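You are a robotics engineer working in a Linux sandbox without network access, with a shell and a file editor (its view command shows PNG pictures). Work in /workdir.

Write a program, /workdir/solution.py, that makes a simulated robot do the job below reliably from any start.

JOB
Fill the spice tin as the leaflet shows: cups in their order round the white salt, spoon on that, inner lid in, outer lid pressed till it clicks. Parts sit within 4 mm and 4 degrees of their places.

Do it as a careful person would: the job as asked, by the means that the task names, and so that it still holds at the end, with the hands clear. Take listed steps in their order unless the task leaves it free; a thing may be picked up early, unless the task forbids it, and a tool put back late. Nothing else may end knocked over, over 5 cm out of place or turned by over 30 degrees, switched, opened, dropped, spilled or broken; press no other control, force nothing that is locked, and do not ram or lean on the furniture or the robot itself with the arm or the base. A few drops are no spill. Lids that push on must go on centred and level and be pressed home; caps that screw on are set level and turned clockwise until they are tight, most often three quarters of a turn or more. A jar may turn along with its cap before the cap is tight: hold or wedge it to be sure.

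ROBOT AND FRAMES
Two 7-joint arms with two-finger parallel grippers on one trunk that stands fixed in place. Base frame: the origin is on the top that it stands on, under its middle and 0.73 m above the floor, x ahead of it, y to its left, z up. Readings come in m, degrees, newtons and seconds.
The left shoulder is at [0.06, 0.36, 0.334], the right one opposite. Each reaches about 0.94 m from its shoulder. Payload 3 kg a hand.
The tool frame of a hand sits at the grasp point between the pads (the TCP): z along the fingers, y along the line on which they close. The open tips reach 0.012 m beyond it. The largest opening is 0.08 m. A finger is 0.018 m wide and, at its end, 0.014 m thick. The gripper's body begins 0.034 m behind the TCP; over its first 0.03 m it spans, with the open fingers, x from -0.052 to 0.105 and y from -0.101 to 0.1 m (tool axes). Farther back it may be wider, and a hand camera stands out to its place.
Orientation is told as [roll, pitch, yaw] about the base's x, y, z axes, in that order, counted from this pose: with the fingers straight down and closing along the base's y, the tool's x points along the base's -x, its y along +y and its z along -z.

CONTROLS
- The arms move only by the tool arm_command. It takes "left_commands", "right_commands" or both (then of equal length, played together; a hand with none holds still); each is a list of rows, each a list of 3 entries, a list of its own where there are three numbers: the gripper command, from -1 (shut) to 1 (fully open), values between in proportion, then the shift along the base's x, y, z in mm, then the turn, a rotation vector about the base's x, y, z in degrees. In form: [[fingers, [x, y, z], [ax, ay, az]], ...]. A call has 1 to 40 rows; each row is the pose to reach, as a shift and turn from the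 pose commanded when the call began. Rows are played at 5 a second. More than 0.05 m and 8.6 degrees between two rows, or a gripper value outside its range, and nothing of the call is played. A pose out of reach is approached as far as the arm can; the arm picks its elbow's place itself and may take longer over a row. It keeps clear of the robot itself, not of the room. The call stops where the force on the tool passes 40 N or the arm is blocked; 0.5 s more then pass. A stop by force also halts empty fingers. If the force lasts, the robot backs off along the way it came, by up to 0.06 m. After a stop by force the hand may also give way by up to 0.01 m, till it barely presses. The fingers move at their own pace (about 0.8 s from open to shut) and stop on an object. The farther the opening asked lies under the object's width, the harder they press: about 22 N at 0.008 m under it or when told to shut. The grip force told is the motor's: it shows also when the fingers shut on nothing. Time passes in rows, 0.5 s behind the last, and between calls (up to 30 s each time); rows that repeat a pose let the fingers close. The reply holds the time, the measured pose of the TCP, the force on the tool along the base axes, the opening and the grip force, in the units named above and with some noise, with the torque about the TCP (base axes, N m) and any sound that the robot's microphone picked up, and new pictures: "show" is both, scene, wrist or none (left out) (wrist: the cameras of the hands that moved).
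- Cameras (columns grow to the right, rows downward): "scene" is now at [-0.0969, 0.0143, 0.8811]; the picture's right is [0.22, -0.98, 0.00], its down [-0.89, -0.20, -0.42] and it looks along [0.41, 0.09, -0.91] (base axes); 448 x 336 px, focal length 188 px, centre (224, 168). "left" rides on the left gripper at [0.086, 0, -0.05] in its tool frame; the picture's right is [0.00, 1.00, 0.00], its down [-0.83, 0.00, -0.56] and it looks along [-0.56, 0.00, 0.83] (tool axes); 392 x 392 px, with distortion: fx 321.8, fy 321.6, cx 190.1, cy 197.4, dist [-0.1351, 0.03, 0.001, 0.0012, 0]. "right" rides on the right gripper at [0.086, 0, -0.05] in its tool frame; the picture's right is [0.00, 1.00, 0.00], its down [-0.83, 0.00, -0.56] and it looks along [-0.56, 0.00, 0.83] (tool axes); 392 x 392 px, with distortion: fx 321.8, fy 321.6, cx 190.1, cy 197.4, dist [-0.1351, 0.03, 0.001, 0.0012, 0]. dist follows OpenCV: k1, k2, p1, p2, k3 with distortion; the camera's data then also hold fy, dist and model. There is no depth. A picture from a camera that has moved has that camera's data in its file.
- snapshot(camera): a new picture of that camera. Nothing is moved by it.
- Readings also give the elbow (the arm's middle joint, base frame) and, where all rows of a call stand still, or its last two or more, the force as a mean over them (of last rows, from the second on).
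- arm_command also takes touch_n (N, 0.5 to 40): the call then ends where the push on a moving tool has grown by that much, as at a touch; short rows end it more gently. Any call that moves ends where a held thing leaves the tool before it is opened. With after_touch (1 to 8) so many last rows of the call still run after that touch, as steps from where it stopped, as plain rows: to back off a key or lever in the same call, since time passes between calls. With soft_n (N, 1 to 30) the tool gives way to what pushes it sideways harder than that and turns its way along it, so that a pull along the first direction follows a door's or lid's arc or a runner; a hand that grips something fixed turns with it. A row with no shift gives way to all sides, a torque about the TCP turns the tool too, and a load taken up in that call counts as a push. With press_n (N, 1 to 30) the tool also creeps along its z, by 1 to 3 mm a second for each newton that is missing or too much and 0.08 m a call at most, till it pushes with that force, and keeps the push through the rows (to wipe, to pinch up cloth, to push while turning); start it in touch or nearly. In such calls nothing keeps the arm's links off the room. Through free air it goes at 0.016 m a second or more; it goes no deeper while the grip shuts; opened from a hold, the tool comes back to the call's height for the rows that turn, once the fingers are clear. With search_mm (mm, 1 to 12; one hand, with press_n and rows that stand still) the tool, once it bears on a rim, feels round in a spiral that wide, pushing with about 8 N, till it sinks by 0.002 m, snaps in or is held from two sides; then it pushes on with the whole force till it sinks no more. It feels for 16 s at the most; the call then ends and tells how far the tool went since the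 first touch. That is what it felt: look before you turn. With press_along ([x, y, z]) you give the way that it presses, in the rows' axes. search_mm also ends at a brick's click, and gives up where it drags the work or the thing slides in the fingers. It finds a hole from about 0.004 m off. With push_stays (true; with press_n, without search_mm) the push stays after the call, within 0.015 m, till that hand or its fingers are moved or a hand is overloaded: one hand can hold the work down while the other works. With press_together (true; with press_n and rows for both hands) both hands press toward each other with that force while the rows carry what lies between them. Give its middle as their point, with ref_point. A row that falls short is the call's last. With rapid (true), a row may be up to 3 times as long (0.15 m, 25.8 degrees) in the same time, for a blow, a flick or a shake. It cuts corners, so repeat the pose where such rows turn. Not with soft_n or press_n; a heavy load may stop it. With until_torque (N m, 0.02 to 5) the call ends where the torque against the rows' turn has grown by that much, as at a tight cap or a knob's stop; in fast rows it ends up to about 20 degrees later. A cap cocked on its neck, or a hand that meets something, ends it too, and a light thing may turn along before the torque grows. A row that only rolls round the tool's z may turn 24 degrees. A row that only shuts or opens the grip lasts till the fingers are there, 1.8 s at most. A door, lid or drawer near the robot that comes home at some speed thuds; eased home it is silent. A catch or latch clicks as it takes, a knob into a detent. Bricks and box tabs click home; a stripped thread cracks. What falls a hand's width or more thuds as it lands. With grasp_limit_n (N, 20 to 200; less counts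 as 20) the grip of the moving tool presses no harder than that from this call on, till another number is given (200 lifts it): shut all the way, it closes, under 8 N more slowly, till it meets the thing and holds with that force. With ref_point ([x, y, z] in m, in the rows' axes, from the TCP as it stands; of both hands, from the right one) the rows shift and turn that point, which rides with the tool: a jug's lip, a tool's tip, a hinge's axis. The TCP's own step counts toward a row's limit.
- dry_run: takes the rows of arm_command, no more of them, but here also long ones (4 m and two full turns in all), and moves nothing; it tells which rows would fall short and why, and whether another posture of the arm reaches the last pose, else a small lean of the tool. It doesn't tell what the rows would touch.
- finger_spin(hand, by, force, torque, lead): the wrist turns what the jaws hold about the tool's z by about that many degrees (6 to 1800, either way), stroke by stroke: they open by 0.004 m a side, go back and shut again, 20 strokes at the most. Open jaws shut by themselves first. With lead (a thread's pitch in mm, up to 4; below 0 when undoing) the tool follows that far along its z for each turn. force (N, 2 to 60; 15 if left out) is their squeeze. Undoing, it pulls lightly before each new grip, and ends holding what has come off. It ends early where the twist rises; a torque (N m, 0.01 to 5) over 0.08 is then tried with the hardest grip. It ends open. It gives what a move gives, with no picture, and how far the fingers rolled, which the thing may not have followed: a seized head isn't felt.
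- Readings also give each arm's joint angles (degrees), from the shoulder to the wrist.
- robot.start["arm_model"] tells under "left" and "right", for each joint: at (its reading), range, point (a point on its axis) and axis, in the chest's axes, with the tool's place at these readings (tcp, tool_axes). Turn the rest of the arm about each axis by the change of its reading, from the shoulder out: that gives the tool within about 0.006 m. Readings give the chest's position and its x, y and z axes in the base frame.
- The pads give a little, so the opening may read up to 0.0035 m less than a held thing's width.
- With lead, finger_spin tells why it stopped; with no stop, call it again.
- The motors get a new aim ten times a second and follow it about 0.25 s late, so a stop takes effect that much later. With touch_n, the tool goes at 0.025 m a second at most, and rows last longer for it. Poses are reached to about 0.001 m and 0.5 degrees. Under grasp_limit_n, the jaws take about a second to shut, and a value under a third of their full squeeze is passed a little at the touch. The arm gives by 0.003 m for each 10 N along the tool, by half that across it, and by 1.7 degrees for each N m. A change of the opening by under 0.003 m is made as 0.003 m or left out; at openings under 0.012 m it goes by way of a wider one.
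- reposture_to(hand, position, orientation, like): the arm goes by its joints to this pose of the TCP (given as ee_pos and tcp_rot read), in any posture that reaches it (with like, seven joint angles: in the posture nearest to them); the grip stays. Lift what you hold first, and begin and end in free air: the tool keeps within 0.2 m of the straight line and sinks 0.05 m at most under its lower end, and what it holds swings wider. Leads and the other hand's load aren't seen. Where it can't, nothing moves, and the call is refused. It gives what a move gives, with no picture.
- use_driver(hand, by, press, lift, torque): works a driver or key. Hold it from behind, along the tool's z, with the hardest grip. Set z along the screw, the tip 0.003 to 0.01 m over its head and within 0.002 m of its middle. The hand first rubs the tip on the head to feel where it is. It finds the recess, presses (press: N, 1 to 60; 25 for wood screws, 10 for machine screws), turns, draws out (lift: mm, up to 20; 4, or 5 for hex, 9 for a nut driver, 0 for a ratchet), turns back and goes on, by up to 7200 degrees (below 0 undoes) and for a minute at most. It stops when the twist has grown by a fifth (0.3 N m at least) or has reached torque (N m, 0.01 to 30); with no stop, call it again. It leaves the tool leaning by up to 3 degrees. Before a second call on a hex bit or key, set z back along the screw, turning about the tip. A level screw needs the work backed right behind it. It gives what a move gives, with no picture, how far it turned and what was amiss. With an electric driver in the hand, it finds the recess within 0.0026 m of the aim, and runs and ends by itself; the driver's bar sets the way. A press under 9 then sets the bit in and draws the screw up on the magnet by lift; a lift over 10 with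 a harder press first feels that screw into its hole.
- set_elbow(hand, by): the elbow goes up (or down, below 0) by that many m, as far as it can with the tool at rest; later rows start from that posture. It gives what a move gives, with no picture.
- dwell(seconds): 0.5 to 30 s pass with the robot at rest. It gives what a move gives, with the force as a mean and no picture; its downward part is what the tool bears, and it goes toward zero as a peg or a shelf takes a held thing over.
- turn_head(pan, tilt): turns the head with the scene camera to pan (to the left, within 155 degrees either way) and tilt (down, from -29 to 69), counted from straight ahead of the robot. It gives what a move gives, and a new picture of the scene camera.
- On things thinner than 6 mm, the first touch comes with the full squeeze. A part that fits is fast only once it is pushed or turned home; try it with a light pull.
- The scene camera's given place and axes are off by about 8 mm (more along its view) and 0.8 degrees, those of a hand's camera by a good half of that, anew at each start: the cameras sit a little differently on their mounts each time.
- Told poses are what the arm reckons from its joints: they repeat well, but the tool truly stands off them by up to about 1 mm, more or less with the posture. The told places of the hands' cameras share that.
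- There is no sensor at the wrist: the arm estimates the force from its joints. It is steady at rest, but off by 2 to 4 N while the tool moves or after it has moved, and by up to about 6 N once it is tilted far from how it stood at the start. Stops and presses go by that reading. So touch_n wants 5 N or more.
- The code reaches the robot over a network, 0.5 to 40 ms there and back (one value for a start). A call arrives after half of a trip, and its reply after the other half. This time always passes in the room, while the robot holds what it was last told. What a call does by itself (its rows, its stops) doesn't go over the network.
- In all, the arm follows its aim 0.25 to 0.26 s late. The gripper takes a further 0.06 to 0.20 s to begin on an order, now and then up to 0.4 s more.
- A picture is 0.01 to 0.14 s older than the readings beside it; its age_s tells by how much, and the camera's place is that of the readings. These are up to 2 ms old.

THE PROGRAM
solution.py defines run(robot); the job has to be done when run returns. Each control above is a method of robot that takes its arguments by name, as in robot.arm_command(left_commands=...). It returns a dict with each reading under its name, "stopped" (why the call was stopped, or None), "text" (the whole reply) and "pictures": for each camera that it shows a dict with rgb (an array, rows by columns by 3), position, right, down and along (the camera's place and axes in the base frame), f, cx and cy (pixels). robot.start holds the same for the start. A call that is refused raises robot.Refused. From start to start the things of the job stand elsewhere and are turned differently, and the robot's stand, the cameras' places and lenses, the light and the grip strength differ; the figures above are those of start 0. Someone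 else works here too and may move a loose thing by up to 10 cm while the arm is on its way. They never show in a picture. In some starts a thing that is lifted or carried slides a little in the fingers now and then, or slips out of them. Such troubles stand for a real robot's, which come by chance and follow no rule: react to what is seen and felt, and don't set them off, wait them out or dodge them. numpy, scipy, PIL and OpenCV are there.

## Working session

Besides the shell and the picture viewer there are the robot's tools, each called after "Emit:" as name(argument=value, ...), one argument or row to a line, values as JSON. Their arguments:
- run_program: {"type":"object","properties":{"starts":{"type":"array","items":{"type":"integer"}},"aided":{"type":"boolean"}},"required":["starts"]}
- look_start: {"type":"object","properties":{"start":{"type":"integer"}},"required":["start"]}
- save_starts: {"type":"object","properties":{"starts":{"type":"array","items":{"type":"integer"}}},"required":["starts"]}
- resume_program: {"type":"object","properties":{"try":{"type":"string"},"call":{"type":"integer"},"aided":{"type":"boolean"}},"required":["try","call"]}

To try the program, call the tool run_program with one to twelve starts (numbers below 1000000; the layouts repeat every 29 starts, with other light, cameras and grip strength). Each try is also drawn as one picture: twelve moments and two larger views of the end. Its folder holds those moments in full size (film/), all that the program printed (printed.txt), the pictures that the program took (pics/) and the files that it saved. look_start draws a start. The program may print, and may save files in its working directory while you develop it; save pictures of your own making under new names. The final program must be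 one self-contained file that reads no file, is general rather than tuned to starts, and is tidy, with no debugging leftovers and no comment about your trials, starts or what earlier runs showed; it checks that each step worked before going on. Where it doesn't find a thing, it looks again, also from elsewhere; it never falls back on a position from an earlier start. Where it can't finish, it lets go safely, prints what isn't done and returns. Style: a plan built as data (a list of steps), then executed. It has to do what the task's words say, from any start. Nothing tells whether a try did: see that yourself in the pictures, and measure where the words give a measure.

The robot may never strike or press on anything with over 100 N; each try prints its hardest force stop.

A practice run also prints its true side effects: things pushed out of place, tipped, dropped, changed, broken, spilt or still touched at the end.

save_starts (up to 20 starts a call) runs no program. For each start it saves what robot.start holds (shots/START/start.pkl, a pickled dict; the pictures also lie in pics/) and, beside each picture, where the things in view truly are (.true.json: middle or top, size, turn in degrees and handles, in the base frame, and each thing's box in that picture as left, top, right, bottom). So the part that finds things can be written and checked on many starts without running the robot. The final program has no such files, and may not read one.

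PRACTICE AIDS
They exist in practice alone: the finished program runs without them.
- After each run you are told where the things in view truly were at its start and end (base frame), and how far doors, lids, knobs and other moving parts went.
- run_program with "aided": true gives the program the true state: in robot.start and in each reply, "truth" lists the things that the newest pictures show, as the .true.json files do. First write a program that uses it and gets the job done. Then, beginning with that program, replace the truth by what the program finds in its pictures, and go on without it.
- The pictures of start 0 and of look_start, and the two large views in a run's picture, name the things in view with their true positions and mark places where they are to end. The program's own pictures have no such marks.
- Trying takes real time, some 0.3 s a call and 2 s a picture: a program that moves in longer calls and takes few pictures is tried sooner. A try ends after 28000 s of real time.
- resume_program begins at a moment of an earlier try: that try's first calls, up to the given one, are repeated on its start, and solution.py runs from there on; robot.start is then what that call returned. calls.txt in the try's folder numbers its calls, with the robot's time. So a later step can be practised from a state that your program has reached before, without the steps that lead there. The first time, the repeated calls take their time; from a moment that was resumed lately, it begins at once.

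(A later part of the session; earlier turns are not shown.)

```bash
cd /workdir; mkdir -p src; cat > src/a_motion.py <<'E'
# ---------------------------------------------------------------- poses and arms

def turn(vector):
    """Rotation matrix of a rotation vector given in degrees."""
    return Rotation.from_rotvec(vector, degrees=True).as_matrix()


def heading(degrees):
    return np.array([np.cos(np.radians(degrees)), np.sin(np.radians(degrees)), 0.0])


def bearing(vector):
    return np.degrees(np.arctan2(vector[1], vector[0]))


def wrap(angle, about=0.0, period=360.0):
    return about + (angle - about + period / 2) % period - period / 2


def gap(a, b):
    """Level distance between two points."""
    return float(np.hypot(a[0] - b[0], a[1] - b[1]))


def at_height(point, z):
    return np.array([point[0], point[1], z])


def lean_towards(direction, degrees):
    """Level rotation vector that tips the vertical towards a bearing."""
    return degrees * heading(direction + 90)


def lean_of(axis):
    """Level rotation vector that takes the vertical to an axis."""
    return lean_towards(bearing(axis), np.degrees(np.arccos(np.clip(axis[2], -1, 1))))


class Pose:
    """A tool pose: fingers down, turned by yaw about the vertical, then leaned."""

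    def __init__(self, pos, yaw=0.0, lean=(0.0, 0.0, 0.0)):
        self.pos, self.yaw, self.lean = np.array(pos, float), float(yaw), np.array(lean, float)
        self.rot = turn(self.lean) @ turn(self.yaw * UP)
        self.axes = self.rot * [-1, 1, -1]

    def at(self, pos):
        return Pose(pos, self.yaw, self.lean)

    def shifted(self, shift):
        return self.at(self.pos + shift)

    def backed(self, distance):
        return self.shifted(-distance * self.axes[:, 2])

    def blend(self, other, share):
        return Pose(self.pos + share * (other.pos - self.pos), self.yaw + share * (other.yaw - self.yaw),
                    self.lean + share * (other.lean - self.lean))


class Arm:
    """One arm with its gripper and camera."""

    def __init__(self, robot, name):
        self.robot, self.name = robot, name
        start = robot.start
        self.shoulder = np.add(start["chest position"], start["arm_model"][name]["point"][0])
        self.fingers = 1.0
        self.mount = np.zeros(6)
        self.calibrated = False
        self.read(start)
        self.aim = self.pose

    def read(self, reply):
        pos = np.array(reply[self.name + "_ee_pos"])
        rot = Rotation.from_euler("xyz", reply[self.name + "_tcp_rot"], degrees=True).as_matrix()
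        lean = lean_of(rot[:, 2])
        yaw = bearing((turn(lean).T @ rot)[:, 0])
        self.pose = Pose(pos, wrap(yaw, self.outward(pos)), lean)
        self.opening = reply[self.name + "_opening"]
        self.reply = reply

    def outward(self, point):
        return bearing(point - self.shoulder)

    def reach(self, point):
        return gap(point, self.shoulder)

    def path(self, start, stops, step, twist):
        """Poses through the stops, in short steps, bent round the arm's own shoulder."""
        poses = []
        for stop in stops:
            least = min(self.reach(start.pos), self.reach(stop.pos), SHOULDER_ROOM)
            swing = abs(stop.yaw - start.yaw) + np.linalg.norm(stop.lean - start.lean)
            count = int(max(1, np.ceil(np.linalg.norm(stop.pos - start.pos) / step), np.ceil(swing / twist)))
            for k in range(1, count + 1):
                pose = start.blend(stop, k / count)
                poses.append(pose.shifted(max(0, least - self.reach(pose.pos)) * heading(self.outward(pose.pos))))
            start = stop
        return poses

    def rows(self, poses):
        rows, last = [], np.zeros(3)
        for pose in poses:
            vector = Rotation.from_matrix(pose.rot @ self.aim.rot.T).as_rotvec(degrees=True)
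            other = vector * (1 - 360 / max(np.linalg.norm(vector), 1e-6))
            last = min(vector, other, key=lambda v: np.linalg.norm(v - last))
            rows.append([self.fingers, (1000 * (pose.pos - self.aim.pos)).tolist(), last.tolist()])
        return {self.name + "_commands": rows}

    def can_follow(self, stops):
        poses = self.path(self.aim, stops, 0.12, 45)
        return "every row is in reach" in self.robot.dry_run(**self.rows(poses[:40]))["text"]

    def play(self, poses, **options):
        """Plays the poses; returns why the arm stopped early, or None."""
        for first in range(0, len(poses), 40):
            part = poses[first:first + 40]
            self.read(self.robot.arm_command(**self.rows(part), **options))
            self.aim = part[-1]
            if self.reply["stopped"] or np.linalg.norm(self.aim.pos - self.pose.pos) > 0.004:
                self.aim = self.pose
                return self.reply["stopped"] or "the pose is out of reach"
        return None

    def move(self, *stops, step=0.028):
        why = self.play(self.path(self.aim, stops, step, 7))
        if why:
            raise Trouble(f"the {self.name} arm did not get through: {why}")

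    def look(self):
        return View(self.robot.snapshot(camera=self.name)["pictures"][self.name], self)
E
cat > head.py <<'E'
import numpy as np, cv2, pickle
from scipy.spatial.transform import Rotation
UP=np.array([0,0,1.]); SHOULDER_ROOM=0.33
class Trouble(Exception): pass
E
cat head.py src/a_motion.py > solution.py; cat >> solution.py <<'E'
def run(robot):
    L,R=Arm(robot,'left'),Arm(robot,'right')
    D=[];T={t['name']:t for t in robot.start['truth']}
    def snap(a,tag):
        r=robot.snapshot(camera=a.name)
        T.update({t['name']:t for t in r['truth']})
        D.append(dict(tag=tag,hand=a.name,pic=r['pictures'][a.name],pos=a.pose.pos,yaw=a.pose.yaw,lean=a.pose.lean,opening=a.opening,truth=dict(T)))
        print(tag,(1000*(a.pose.pos-a.aim.pos)).round(1),round(a.pose.yaw-a.aim.yaw,1),(a.pose.lean-a.aim.lean).round(1),a.reply[a.name+'_elbow'])
    y0=T['teal styling board']['centre'][1] if 'teal styling board' in T else T['inner lid']['centre'][1]+0.192
    PARK={'left':Pose([0.3,0.7,0.28],45),'right':Pose([0.48,-0.38,0.29],0)}
    def calib(a):
        c=np.array(T['spice tin']['centre']);az=a.outward(c)
        for dy,off,z,lean in((-80,(0,0),0.22,0),(0,(0.0,0.04),0.26,0),(0,(0.05,-0.02),0.22,30),(80,(0,0),0.22,0)):
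            p=Pose(at_height(c,z)+turn((az+dy)*UP)@[off[0]-0.03,off[1],0],az+dy,lean_towards(az,lean))
            a.move(p);snap(a,'calib')
    try:
        L.move(PARK['left']);R.move(PARK['right'])
        R.move(Pose([0.40,y0-0.24,0.29],0,lean_towards(0,40)));snap(R,'survey')
        calib(R)
        for n,z in(('inner lid',0.033),('glass-topped lid',0.049)):
            c=np.array(T[n]['centre']);az=R.outward(c)
            for d in (0.17,0.09):
                p=Pose(at_height(c,z),az,lean_towards(az,0 if R.reach(c)>0.3 else 35)).backed(d)
                R.move(p);snap(R,n)
            R.move(p.backed(0.1))
        R.move(PARK['right'])
        for dy in(0.35,0.17,-0.01):
            L.move(Pose([0.40,y0+dy,0.29],0,lean_towards(0,40)));snap(L,'survey')
        calib(L)
        for n in T:
            if 'cup' in n or n=='spice spoon':
                c=np.array(T[n]['centre']);az=L.outward(c);r=L.reach(c)
                p=Pose(c+[0,0,0.015],az,lean_towards(az,0 if r>0.3 else 25 if r>0.19 else 50))
                for k,q in enumerate((p.backed(0.14).shifted(0.04*heading(az)),p.backed(0.085))):
                    if k and not(T[n]['tilt'] or n=='spice spoon' or r<0.3) : L.move(q);snap(L,n);continue
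                    if not L.can_follow([q]): print('no',n);break
                    L.move(q)
                    if k or T[n]['tilt'] or n=='spice spoon' or r<0.3: snap(L,n)
                L.move(p.backed(0.14).shifted(0.04*heading(az)))
    except Trouble as e: print(e)
    pickle.dump(dict(start=robot.start['pictures']['scene'],D=D),open('data.pkl','wb'))
    print('\n'*40)
E
```

```text
(no output)
```

Emit:
run_program(
  starts=[0,20,16,13],
  aided=true,
)

```text
start 0: the program ran to its end; ended at 95 s after 87 calls; force stops 0; side effects: none; picture: runs/009_start0/film.png
truly, at the start (base frame, m): spice tin middle [0.346, 0.08, 0.047], turned -90.0 degrees; salt cup middle [0.501, 0.394, 0.031], turned 127.0 degrees; turmeric cup middle [0.198, 0.274, 0.031], turned -130.0 degrees; nigella cup middle [0.332, 0.425, 0.031], turned 52.0 degrees; chilli cup middle [0.49, 0.167, 0.031], turned -26.0 degrees; rock salt cup middle [0.191, 0.068, 0.031], turned 35.0 degrees; cumin cup middle [0.341, 0.315, 0.031], turned -90.0 degrees; inner lid middle [0.443, -0.112, 0.023], turned -90.0 degrees; glass-topped lid middle [0.207, -0.162, 0.031], turned -149.0 degrees; red towel middle [0.271, 0.578, 0.025], its own corners [[0.364, 0.506, 0.001], [0.257, 0.598, 0.001], [0.221, 0.512, 0.001], [0.352, 0.622, 0.001]], 21% lying open
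truly, at the end (base frame, m): spice tin middle [0.346, 0.08, 0.047], turned -90.0 degrees; salt cup middle [0.501, 0.394, 0.031], turned 127.0 degrees; turmeric cup middle [0.198, 0.274, 0.031], turned -130.0 degrees; nigella cup middle [0.332, 0.425, 0.031], turned 52.0 degrees; chilli cup middle [0.49, 0.167, 0.031], turned -26.0 degrees; fennel cup middle [0.189, 0.366, 0.031], turned 54.0 degrees; rock salt cup middle [0.191, 0.068, 0.031], turned 35.0 degrees; cumin cup middle [0.341, 0.315, 0.031], turned -90.0 degrees; spice spoon middle [0.251, 0.405, 0.025], turned -90.0 degrees; inner lid middle [0.443, -0.112, 0.023], turned -90.0 degrees; glass-topped lid middle [0.207, -0.162, 0.031], turned -149.0 degrees; spoon rest middle [0.251, 0.405, 0.016], turned -90.0 degrees; red towel middle [0.271, 0.578, 0.025], its own corners [[0.364, 0.506, 0.001], [0.257, 0.598, 0.001], [0.221, 0.512, 0.001], [0.352, 0.622, 0.001]], 21% lying open; teal styling board middle [0.351, 0.08, 0.006], turned -90.0 degrees
survey [-0.4  0.7  0. ] 0.2 [-0.4 -0.   0. ] [0.134, -0.3279, 0.651]
calib [ 0.3 -0.6  0.2] 0.0 [-0.  -0.1  0. ] [0.1228, -0.2759, 0.643]
calib [0.1 0.1 0.1] -0.2 [ 0.2 -0.1  0. ] [0.0791, -0.2991, 0.6539]
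calib [-0.5  0.3  0.7] -0.1 [0.1 0.1 0. ] [0.22, -0.2179, 0.581]
calib [ 0.5 -0.   0.2] -0.1 [-0.1 -0.4  0. ] [0.1369, -0.2859, 0.643]
inner lid [0.4 0.3 0.8] -0.0 [-0.  -0.1  0. ] [0.1039, -0.316, 0.6552]
inner lid [0.  0.3 0.5] 0.2 [-0.1 -0.1  0. ] [0.1759, -0.314, 0.636]
glass-topped lid [-0.6  0.4  0.2] -0.1 [-0.2 -0.3  0. ] [0.107, -0.2941, 0.6501]
glass-topped lid [0.1 0.2 0.5] 0.0 [ 0.1 -0.   0. ] [0.125, -0.2902, 0.6461]
survey [-0.3 -0.6  0.1] -0.1 [ 0.3 -0.1  0. ] [0.1082, 0.36, 0.6571]
survey [-0.5 -0.8 -0.1] 0.0 [ 0.4 -0.1  0. ] [0.1108, 0.3369, 0.656]
survey [-0.6 -0.4 -0.8] 0.0 [ 0.4 -0.1  0. ] [0.168, 0.314, 0.639]
calib [ 0.2  0.1 -0.2] -0.1 [-0.1 -0.   0. ] [0.0211, 0.325, 0.656]
calib [-0.3 -0.6  0.3] -0.0 [ 0.1 -0.2  0. ] [-0.0571, 0.3008, 0.633]
calib [-0.   0.4  0.1] 0.0 [ 0.3 -0.1  0. ] [0.166, 0.3089, 0.6388]
calib [ 0.1  0.2 -0.2] -0.0 [-0.1 -0.1  0. ] [-0.043, 0.276, 0.6321]
salt cup [-0.1  0.  -0.1] 0.1 [0.2 0.  0. ] [0.1651, 0.3831, 0.6422]
turmeric cup [-0.5  0.1 -0.1] -0.1 [ 0.2 -0.4  0. ] [0.22, 0.3428, 0.6178]
turmeric cup [-0.2  0.1 -0.2] 0.1 [ 0. -0.  0.] [0.1929, 0.3391, 0.632]
nigella cup [-0.   0.4 -0.1] 0.1 [-0.2  0.3  0. ] [0.1431, 0.3819, 0.649]
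nigella cup [ 0.1 -0.5  0.3] -0.1 [0.1 0.2 0. ] [0.1341, 0.374, 0.6521]
chilli cup [-0.4 -0.3  0.1] 0.1 [0.1 0.1 0. ] [0.193, 0.349, 0.632]
rock salt cup [-0.6  0.6 -0.2] 0.0 [-0.1  0.1  0. ] [-0.027, 0.3169, 0.646]
cumin cup [0.1 0.5 0. ] 0.2 [-0.3  0.1  0. ] [0.1489, 0.3501, 0.6481]
cumin cup [-0.1  0.5 -0.3] 0.0 [-0.2  0.   0. ] [0.1371, 0.3449, 0.6511]
fennel cup [-0.9  0.2  0.1] -0.1 [-0.2 -0.2  0. ] [0.181, 0.388, 0.6361]
fennel cup [ 0.1 -0.3  0.3] -0.2 [-0.1 -0.3  0. ] [0.1619, 0.3762, 0.6439]
spice spoon [-0.   0.2 -0.1] -0.2 [ 0.1 -0.2  0. ] [0.0811, 0.34, 0.659]
spice spoon [-0.3 -0.2  0.4] -0.3 [ 0.3 -0.1  0. ] [0.0759, 0.3319, 0.6591]

start 20: the program ran to its end; ended at 96 s after 85 calls; force stops 0; side effects: none; picture: runs/009_start20/film.png
truly, at the start (base frame, m): spice tin middle [0.408, -0.097, 0.047], turned -2.0 degrees; salt cup middle [0.149, 0.172, 0.028], turned -79.0 degrees; turmeric cup middle [0.145, 0.018, 0.027], turned 150.0 degrees; nigella cup middle [0.432, 0.284, 0.027], turned -66.0 degrees; chilli cup middle [0.352, 0.099, 0.031], turned 54.0 degrees; fennel cup middle [0.425, 0.193, 0.031], turned -103.0 degrees; rock salt cup middle [0.509, 0.188, 0.031], turned 146.0 degrees; cumin cup middle [0.204, -0.071, 0.031], turned -41.0 degrees; inner lid middle [0.438, -0.311, 0.023], turned -91.0 degrees; glass-topped lid middle [0.26, -0.402, 0.031], turned -91.0 degrees; spice tin leaflet middle [0.646, -0.12, 0.133], turned -90.0 degrees; teal styling board middle [0.347, -0.118, 0.006], turned -91.0 degrees
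truly, at the end (base frame, m): spice tin middle [0.408, -0.097, 0.047], turned -2.0 degrees; salt cup middle [0.149, 0.172, 0.028], turned -79.0 degrees; turmeric cup middle [0.145, 0.018, 0.027], turned 150.0 degrees; nigella cup middle [0.432, 0.284, 0.027], turned -66.0 degrees; chilli cup middle [0.352, 0.099, 0.031], turned 54.0 degrees; fennel cup middle [0.425, 0.193, 0.031], turned -103.0 degrees; cumin cup middle [0.204, -0.071, 0.031], turned -41.0 degrees; spice spoon middle [0.25, 0.208, 0.025], turned -91.0 degrees; inner lid middle [0.438, -0.311, 0.023], turned -91.0 degrees; glass-topped lid middle [0.26, -0.402, 0.031], turned -91.0 degrees; spoon rest middle [0.25, 0.208, 0.016], turned -91.0 degrees; red towel middle [0.271, 0.378, 0.025], its own corners [[0.364, 0.306, 0.001], [0.257, 0.398, 0.001], [0.221, 0.312, 0.001], [0.351, 0.423, 0.001]], 21% lying open; teal styling board middle [0.347, -0.118, 0.006], turned -91.0 degrees; spice tin leaflet middle [0.646, -0.12, 0.133], turned -90.0 degrees
survey [-0.2  0.2  0.2] -0.0 [-0.1  0.   0. ] [0.1031, -0.3601, 0.6581]
calib [-0.2  0.5  0.4] -0.1 [0.1 0.1 0. ] [0.0609, -0.3191, 0.6579]
calib [-1.2  0.2  0.3] 0.0 [ 0.2 -0.1  0. ] [0.021, -0.351, 0.6581]
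calib [-0.7 -1.  -0.4] -0.1 [0.1 0.3 0. ] [0.181, -0.2919, 0.6299]
calib [ 0.1 -0.1  0.4] 0.2 [ 0.1 -0.2  0. ] [0.075, -0.3341, 0.6591]
inner lid [-0.3 -0.3 -0.1] -0.2 [-0.   0.2  0. ] [0.0482, -0.3418, 0.6598]
inner lid [ 0.  -0.3 -0.6] -0.1 [-0.   0.3  0. ] [0.129, -0.3479, 0.6531]
glass-topped lid [-0.   0.2  0.1] -0.0 [ 0.1 -0.   0. ] [0.104, -0.3679, 0.6581]
glass-topped lid [-0.5  0.4  0.2] -0.0 [0.  0.1 0. ] [0.1219, -0.372, 0.6539]
survey [-0.4 -0.6 -0.3] 0.0 [-0.  -0.1  0. ] [0.1161, 0.3419, 0.655]
survey [ 0.3 -0.8  0.3] 0.1 [ 0.  -0.1  0. ] [0.1701, 0.3011, 0.6359]
survey [ 0.3 -0.1 -0.3] 0.0 [ 0.1 -0.1  0. ] [0.2399, 0.2281, 0.5731]
calib [-0.4 -0.1  0. ] -0.2 [-0.2 -0.1  0. ] [0.1817, 0.275, 0.6251]
calib [ 0.2 -0.3 -0.1] 0.1 [-0.1 -0.1  0. ] [0.1391, 0.2879, 0.643]
calib [ 0.3 -0.7  0.8] 0.2 [-0.1  0.   0. ] [0.244, 0.191, 0.5439]
calib [ 0.6 -0.3  0. ] 0.1 [-0.2  0.2  0. ] [0.157, 0.2512, 0.6259]
salt cup [ 0.1 -0.3  0. ] 0.0 [-0.2  0.1  0. ] [0.0481, 0.3268, 0.6589]
salt cup [-0.1  0.5 -0. ] 0.1 [-0.1  0.1  0. ] [0.0409, 0.3329, 0.6591]
turmeric cup [-0.2 -0.3  0.1] -0.1 [-0.   0.1  0. ] [0.0317, 0.3318, 0.6579]
turmeric cup [-0.1  0.1  0. ] -0.1 [-0.1  0.1  0. ] [0.0459, 0.3139, 0.657]
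nigella cup [0.5 0.2 0.2] -0.1 [0.  0.1 0. ] [0.105, 0.3501, 0.657]
nigella cup [0.  0.1 0.4] -0.2 [ 0.1 -0.   0. ] [0.1229, 0.3471, 0.6539]
chilli cup [-0.6  0.5  0.3] -0.1 [ 0.2 -0.3  0. ] [0.1081, 0.3111, 0.6529]
fennel cup [-0.2 -0.2  0.3] -0.1 [-0.1 -0.   0. ] [0.129, 0.3271, 0.6519]
rock salt cup [0.1 0.1 0.1] -0.2 [-0.2 -0.2  0. ] [0.186, 0.3181, 0.632]
cumin cup [-0.4  0.  -0.3] 0.0 [0.1 0.1 0. ] [0.1181, 0.2579, 0.639]
spice spoon [ 0.2  0.7 -0.4] 0.1 [-0.   0.2  0. ] [0.102, 0.3169, 0.6551]
spice spoon [0.1 0.1 0.6] -0.0 [0.1 0.1 0. ] [0.094, 0.32, 0.656]

start 16: the program ran to its end; ended at 52 s after 34 calls; force stops 0; side effects: none; picture: runs/009_start16/film.png
truly, at the start (base frame, m): spice tin middle [0.333, -0.14, 0.047], turned -91.0 degrees; salt cup middle [0.221, 0.107, 0.031], turned -105.0 degrees; turmeric cup middle [0.139, -0.025, 0.028], turned 49.0 degrees; nigella cup middle [0.353, 0.208, 0.031], turned -104.0 degrees; chilli cup middle [0.448, 0.05, 0.031], turned 175.0 degrees; fennel cup middle [0.161, -0.156, 0.031], turned 29.0 degrees; rock salt cup middle [0.475, 0.266, 0.026], turned 155.0 degrees; cumin cup middle [0.494, 0.151, 0.031], turned 126.0 degrees; spice spoon middle [0.243, 0.187, 0.025], turned -91.0 degrees; inner lid middle [0.426, -0.333, 0.023], turned -91.0 degrees; glass-topped lid middle [0.217, -0.515, 0.029], turned 84.0 degrees; spice tin leaflet middle [0.646, -0.12, 0.133], turned -90.0 degrees; teal styling board middle [0.338, -0.14, 0.006], turned -91.0 degrees
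truly, at the end (base frame, m): spice tin middle [0.333, -0.14, 0.047], turned -91.0 degrees; salt cup middle [0.221, 0.107, 0.031], turned -105.0 degrees; turmeric cup middle [0.139, -0.025, 0.028], turned 49.0 degrees; nigella cup middle [0.353, 0.208, 0.031], turned -104.0 degrees; chilli cup middle [0.448, 0.05, 0.031], turned 175.0 degrees; fennel cup middle [0.161, -0.156, 0.031], turned 29.0 degrees; rock salt cup middle [0.475, 0.266, 0.026], turned 155.0 degrees; cumin cup middle [0.494, 0.151, 0.031], turned 126.0 degrees; spice spoon middle [0.243, 0.187, 0.025], turned -91.0 degrees; inner lid middle [0.426, -0.333, 0.023], turned -91.0 degrees; glass-topped lid middle [0.217, -0.515, 0.029], turned 84.0 degrees; teal styling board middle [0.338, -0.14, 0.006], turned -91.0 degrees; spice tin leaflet middle [0.646, -0.12, 0.133], turned -90.0 degrees
survey [ 0.3 -0.5  0.8] -0.1 [ 0.2 -0.1  0. ] [0.104, -0.363, 0.6581]
calib [-0.8 -0.   0.6] -0.1 [ 0.  -0.1  0. ] [-0.0422, -0.3421, 0.6439]
calib [-0.1  0.5 -0.1] 0.1 [ 0.2 -0.2  0. ] [-0.0559, -0.4121, 0.635]
calib [ 0.2 -0.5  0. ] -0.2 [-0.1 -0.2  0. ] [0.1109, -0.3179, 0.6541]
calib [-0.2 -0.  -0.2] 0.1 [ 0.1 -0.2  0. ] [0.008, -0.393, 0.655]
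inner lid [ 0.1  0.4 -0.4] -0.0 [0.2 0.1 0. ] [0.0359, -0.3521, 0.6601]
inner lid [-0.3  0.8  0.2] 0.2 [0.1 0.1 0. ] [0.118, -0.3531, 0.6551]
glass-topped lid [-0.3 -0.1  0.1] -0.1 [ 0.1 -0.1  0. ] [0.0961, -0.4069, 0.6551]
glass-topped lid [ 0.2  0.1 -0.2] 0.0 [-0.1  0.1  0. ] [0.1132, -0.4149, 0.6521]
survey [-0.2 -0.3 -0.1] -0.3 [0.2 0.3 0. ] [0.123, 0.3401, 0.654]
survey [ 0.1 -0.1  0.6] -0.2 [0.2 0.2 0. ] [0.1761, 0.289, 0.6312]
survey [ 0.1 -0.6 -0.2] -0.2 [0.2 0.2 0. ] [0.235, 0.2039, 0.5609]
calib [-0.  -0.2  0.7] -0.0 [0.1 0.1 0. ] [0.1572, 0.255, 0.6283]
calib [ 0.3 -0.2  0.7] 0.2 [0. 0. 0.] [0.1222, 0.2781, 0.6438]
the left arm did not get through: the pose is out of reach

start 13: the program ran to its end; ended at 93 s after 87 calls; force stops 0; side effects: none; picture: runs/009_start13/film.png
truly, at the start (base frame, m): spice tin middle [0.346, 0.08, 0.047], turned -90.0 degrees; salt cup middle [0.186, 0.341, 0.031], turned 112.0 degrees; turmeric cup middle [0.147, 0.121, 0.027], turned -43.0 degrees; nigella cup middle [0.455, 0.435, 0.031], turned -41.0 degrees; chilli cup middle [0.346, 0.224, 0.031], turned 87.0 degrees; fennel cup middle [0.213, 0.237, 0.031], turned -177.0 degrees; rock salt cup middle [0.455, 0.32, 0.031], turned 62.0 degrees; cumin cup middle [0.282, 0.31, 0.031], turned -6.0 degrees; inner lid middle [0.433, -0.144, 0.023], turned 75.0 degrees; glass-topped lid middle [0.203, -0.164, 0.031], turned 1.0 degrees; red towel middle [0.271, 0.578, 0.025], its own corners [[0.364, 0.506, 0.001], [0.257, 0.598, 0.001], [0.221, 0.512, 0.001], [0.352, 0.622, 0.001]], 21% lying open
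truly, at the end (base frame, m): spice tin middle [0.346, 0.08, 0.047], turned -90.0 degrees; salt cup middle [0.186, 0.341, 0.031], turned 112.0 degrees; turmeric cup middle [0.147, 0.121, 0.027], turned -43.0 degrees; nigella cup middle [0.455, 0.435, 0.031], turned -41.0 degrees; chilli cup middle [0.346, 0.224, 0.031], turned 87.0 degrees; fennel cup middle [0.213, 0.237, 0.031], turned -177.0 degrees; rock salt cup middle [0.455, 0.32, 0.031], turned 62.0 degrees; cumin cup middle [0.282, 0.31, 0.031], turned -6.0 degrees; spice spoon middle [0.251, 0.405, 0.025], turned -90.0 degrees; inner lid middle [0.433, -0.144, 0.023], turned 75.0 degrees; glass-topped lid middle [0.203, -0.164, 0.031], turned 1.0 degrees; spoon rest middle [0.251, 0.405, 0.016], turned -90.0 degrees; red towel middle [0.271, 0.578, 0.025], its own corners [[0.364, 0.506, 0.001], [0.257, 0.598, 0.001], [0.221, 0.512, 0.001], [0.352, 0.622, 0.001]], 21% lying open; teal styling board middle [0.351, 0.08, 0.006], turned -90.0 degrees
survey [-0.4 -0.   0.1] 0.0 [-0.1  0.1  0. ] [0.125, -0.3349, 0.6531]
calib [ 0.4 -0.4  0.5] -0.2 [0. 0. 0.] [0.124, -0.2761, 0.643]
calib [-0.5 -0.3 -0.3] -0.2 [ 0.1 -0.1  0. ] [0.0789, -0.2989, 0.654]
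calib [-0.2  0.4  0.7] -0.1 [0.2 0.3 0. ] [0.2211, -0.219, 0.581]
calib [-0.1  0.8  0.5] 0.0 [ 0.1 -0.1  0. ] [0.1371, -0.2871, 0.643]
inner lid [0.4 0.  0.1] 0.0 [ 0.3 -0.1  0. ] [0.08, -0.318, 0.657]
inner lid [-0.3  0.1  0.3] 0.2 [ 0.2 -0.1  0. ] [0.1591, -0.3199, 0.6429]
glass-topped lid [ 0.1 -0.2  0.6] 0.1 [-0.1 -0.2  0. ] [0.102, -0.294, 0.651]
glass-topped lid [-0.3  0.3 -0. ] -0.0 [-0.1 -0.1  0. ] [0.124, -0.291, 0.647]
survey [-0.3 -0.6  0.2] -0.4 [ 0.3 -0.   0. ] [0.105, 0.3522, 0.6568]
survey [-0.1 -0.4 -0.1] -0.3 [ 0.3 -0.   0. ] [0.117, 0.333, 0.6539]
survey [-0.5 -0.4 -0.1] -0.3 [ 0.3 -0.1  0. ] [0.188, 0.3149, 0.6312]
calib [ 0.   0.2 -0.4] -0.2 [-0.3 -0.1  0. ] [0.013, 0.315, 0.6539]
calib [ 0.   0.1 -0.5] 0.0 [ 0.  -0.3  0. ] [-0.0641, 0.291, 0.628]
calib [ 0.2  0.3 -0.4] -0.1 [-0.1 -0.   0. ] [0.18, 0.323, 0.636]
calib [-0.4  0.7 -0.3] 0.0 [-0.1  0.   0. ] [-0.064, 0.2562, 0.6171]
salt cup [ 0.3  0.1 -0.6] -0.1 [ 0.2 -0.   0. ] [0.188, 0.381, 0.6341]
salt cup [-0.3 -0.2 -0.1] -0.1 [ 0.2 -0.   0. ] [0.1639, 0.3651, 0.6429]
turmeric cup [ 0.1 -0.6  0.7] 0.1 [0.2 0.1 0. ] [0.017, 0.2731, 0.6458]
turmeric cup [-0.7  0.7 -0.1] 0.1 [0.  0.2 0. ] [0.002, 0.2789, 0.645]
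nigella cup [-0.2  0.  -0.3] -0.0 [0.2 0.  0. ] [0.137, 0.3698, 0.651]
chilli cup [-0.1 -0.1  0.5] 0.1 [ 0.2 -0.3  0. ] [0.0228, 0.2812, 0.6489]
fennel cup [-0.7 -0.  -0.2] -0.0 [ 0.1 -0.2  0. ] [0.003, 0.272, 0.6429]
fennel cup [-0.1  0.6  0.2] 0.1 [-0.  -0.3  0. ] [-0.013, 0.2739, 0.6409]
rock salt cup [-0.1 -0.2  0.4] -0.0 [-0.1 -0.1  0. ] [0.1309, 0.3409, 0.6519]
cumin cup [-1.2  0.5  0. ] 0.1 [ 0.3 -0.1  0. ] [0.0858, 0.297, 0.653]
cumin cup [-0.7 -0.1 -0.4] 0.1 [ 0.3 -0.1  0. ] [0.0761, 0.291, 0.653]
spice spoon [-0.6  0.1 -0.1] 0.2 [-0. -0.  0.] [0.0869, 0.313, 0.656]
spice spoon [-0.4 -0.3 -0.1] 0.1 [0.1 0.  0. ] [0.082, 0.3039, 0.6551]
```

```bash
cd /workdir; ls runs; ls runs/*_start20; cat runs/*_start20/printed.txt | head -40
```

```text
002_start1
004_start1
005_start1
006_start0
007_start0
008_start0
009_start0
009_start13
009_start16
009_start20
calls.txt
data.pkl
film
film.png
pics
printed.txt
solution.py
survey [-0.2  0.2  0.2] -0.0 [-0.1  0.   0. ] [0.1031, -0.3601, 0.6581]
calib [-0.2  0.5  0.4] -0.1 [0.1 0.1 0. ] [0.0609, -0.3191, 0.6579]
calib [-1.2  0.2  0.3] 0.0 [ 0.2 -0.1  0. ] [0.021, -0.351, 0.6581]
calib [-0.7 -1.  -0.4] -0.1 [0.1 0.3 0. ] [0.181, -0.2919, 0.6299]
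calib [ 0.1 -0.1  0.4] 0.2 [ 0.1 -0.2  0. ] [0.075, -0.3341, 0.6591]
inner lid [-0.3 -0.3 -0.1] -0.2 [-0.   0.2  0. ] [0.0482, -0.3418, 0.6598]
inner lid [ 0.  -0.3 -0.6] -0.1 [-0.   0.3  0. ] [0.129, -0.3479, 0.6531]
glass-topped lid [-0.   0.2  0.1] -0.0 [ 0.1 -0.   0. ] [0.104, -0.3679, 0.6581]
glass-topped lid [-0.5  0.4  0.2] -0.0 [0.  0.1 0. ] [0.1219, -0.372, 0.6539]
survey [-0.4 -0.6 -0.3] 0.0 [-0.  -0.1  0. ] [0.1161, 0.3419, 0.655]
survey [ 0.3 -0.8  0.3] 0.1 [ 0.  -0.1  0. ] [0.1701, 0.3011, 0.6359]
survey [ 0.3 -0.1 -0.3] 0.0 [ 0.1 -0.1  0. ] [0.2399, 0.2281, 0.5731]
calib [-0.4 -0.1  0. ] -0.2 [-0.2 -0.1  0. ] [0.1817, 0.275, 0.6251]
calib [ 0.2 -0.3 -0.1] 0.1 [-0.1 -0.1  0. ] [0.1391, 0.2879, 0.643]
calib [ 0.3 -0.7  0.8] 0.2 [-0.1  0.   0. ] [0.244, 0.191, 0.5439]
calib [ 0.6 -0.3  0. ] 0.1 [-0.2  0.2  0. ] [0.157, 0.2512, 0.6259]
salt cup [ 0.1 -0.3  0. ] 0.0 [-0.2  0.1  0. ] [0.0481, 0.3268, 0.6589]
salt cup [-0.1  0.5 -0. ] 0.1 [-0.1  0.1  0. ] [0.0409, 0.3329, 0.6591]
turmeric cup [-0.2 -0.3  0.1] -0.1 [-0.   0.1  0. ] [0.0317, 0.3318, 0.6579]
turmeric cup [-0.1  0.1  0. ] -0.1 [-0.1  0.1  0. ] [0.0459, 0.3139, 0.657]
nigella cup [0.5 0.2 0.2] -0.1 [0.  0.1 0. ] [0.105, 0.3501, 0.657]
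nigella cup [0.  0.1 0.4] -0.2 [ 0.1 -0.   0. ] [0.1229, 0.3471, 0.6539]
chilli cup [-0.6  0.5  0.3] -0.1 [ 0.2 -0.3  0. ] [0.1081, 0.3111, 0.6529]
fennel cup [-0.2 -0.2  0.3] -0.1 [-0.1 -0.   0. ] [0.129, 0.3271, 0.6519]
rock salt cup [0.1 0.1 0.1] -0.2 [-0.2 -0.2  0. ] [0.186, 0.3181, 0.632]
cumin cup [-0.4  0.  -0.3] 0.0 [0.1 0.1 0. ] [0.1181, 0.2579, 0.639]
spice spoon [ 0.2  0.7 -0.4] 0.1 [-0.   0.2  0. ] [0.102, 0.3169, 0.6551]
spice spoon [0.1 0.1 0.6] -0.0 [0.1 0.1 0. ] [0.094, 0.32, 0.656]
```

```bash
cd /workdir; cat > dv.py <<'E'
import pickle,numpy as np,sys
from PIL import Image,ImageDraw
def sheet(ims,cols,out='/tmp/m.png',scale=1.0,tags=None):
    ims=[Image.fromarray(np.clip(i,0,255).astype('u1')).convert('RGB') for i in ims]
    ims=[i.resize((int(i.width*scale),int(i.height*scale)),Image.BICUBIC) for i in ims]
    w=max(i.width for i in ims);h=max(i.height for i in ims)
    M=Image.new('RGB',(w*cols,h*((len(ims)+cols-1)//cols)))
    for k,i in enumerate(ims):
        if tags: ImageDraw.Draw(i).text((2,2),str(tags[k]),fill=(255,255,0))
        M.paste(i,(k%cols*w,k//cols*h))
    M.save(out)
E
python3 -c "
from dv import *
D=pickle.load(open('runs/009_start20/data.pkl','rb'))['D']
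sheet([d['pic']['rgb'] for d in D],7,scale=0.68,tags=[d['tag'] for d in D])
D=[d for s in(0,13,16) for d in pickle.load(open(f'runs/009_start{s}/data.pkl','rb'))['D'] if d['tag'] in('survey','fennel cup','spice spoon','glass-topped lid')]
sheet([d['pic']['rgb'] for d in D],7,'/tmp/m1.png',scale=0.68,tags=[d['tag'] for d in D])
"
```

```text
(no output)
```

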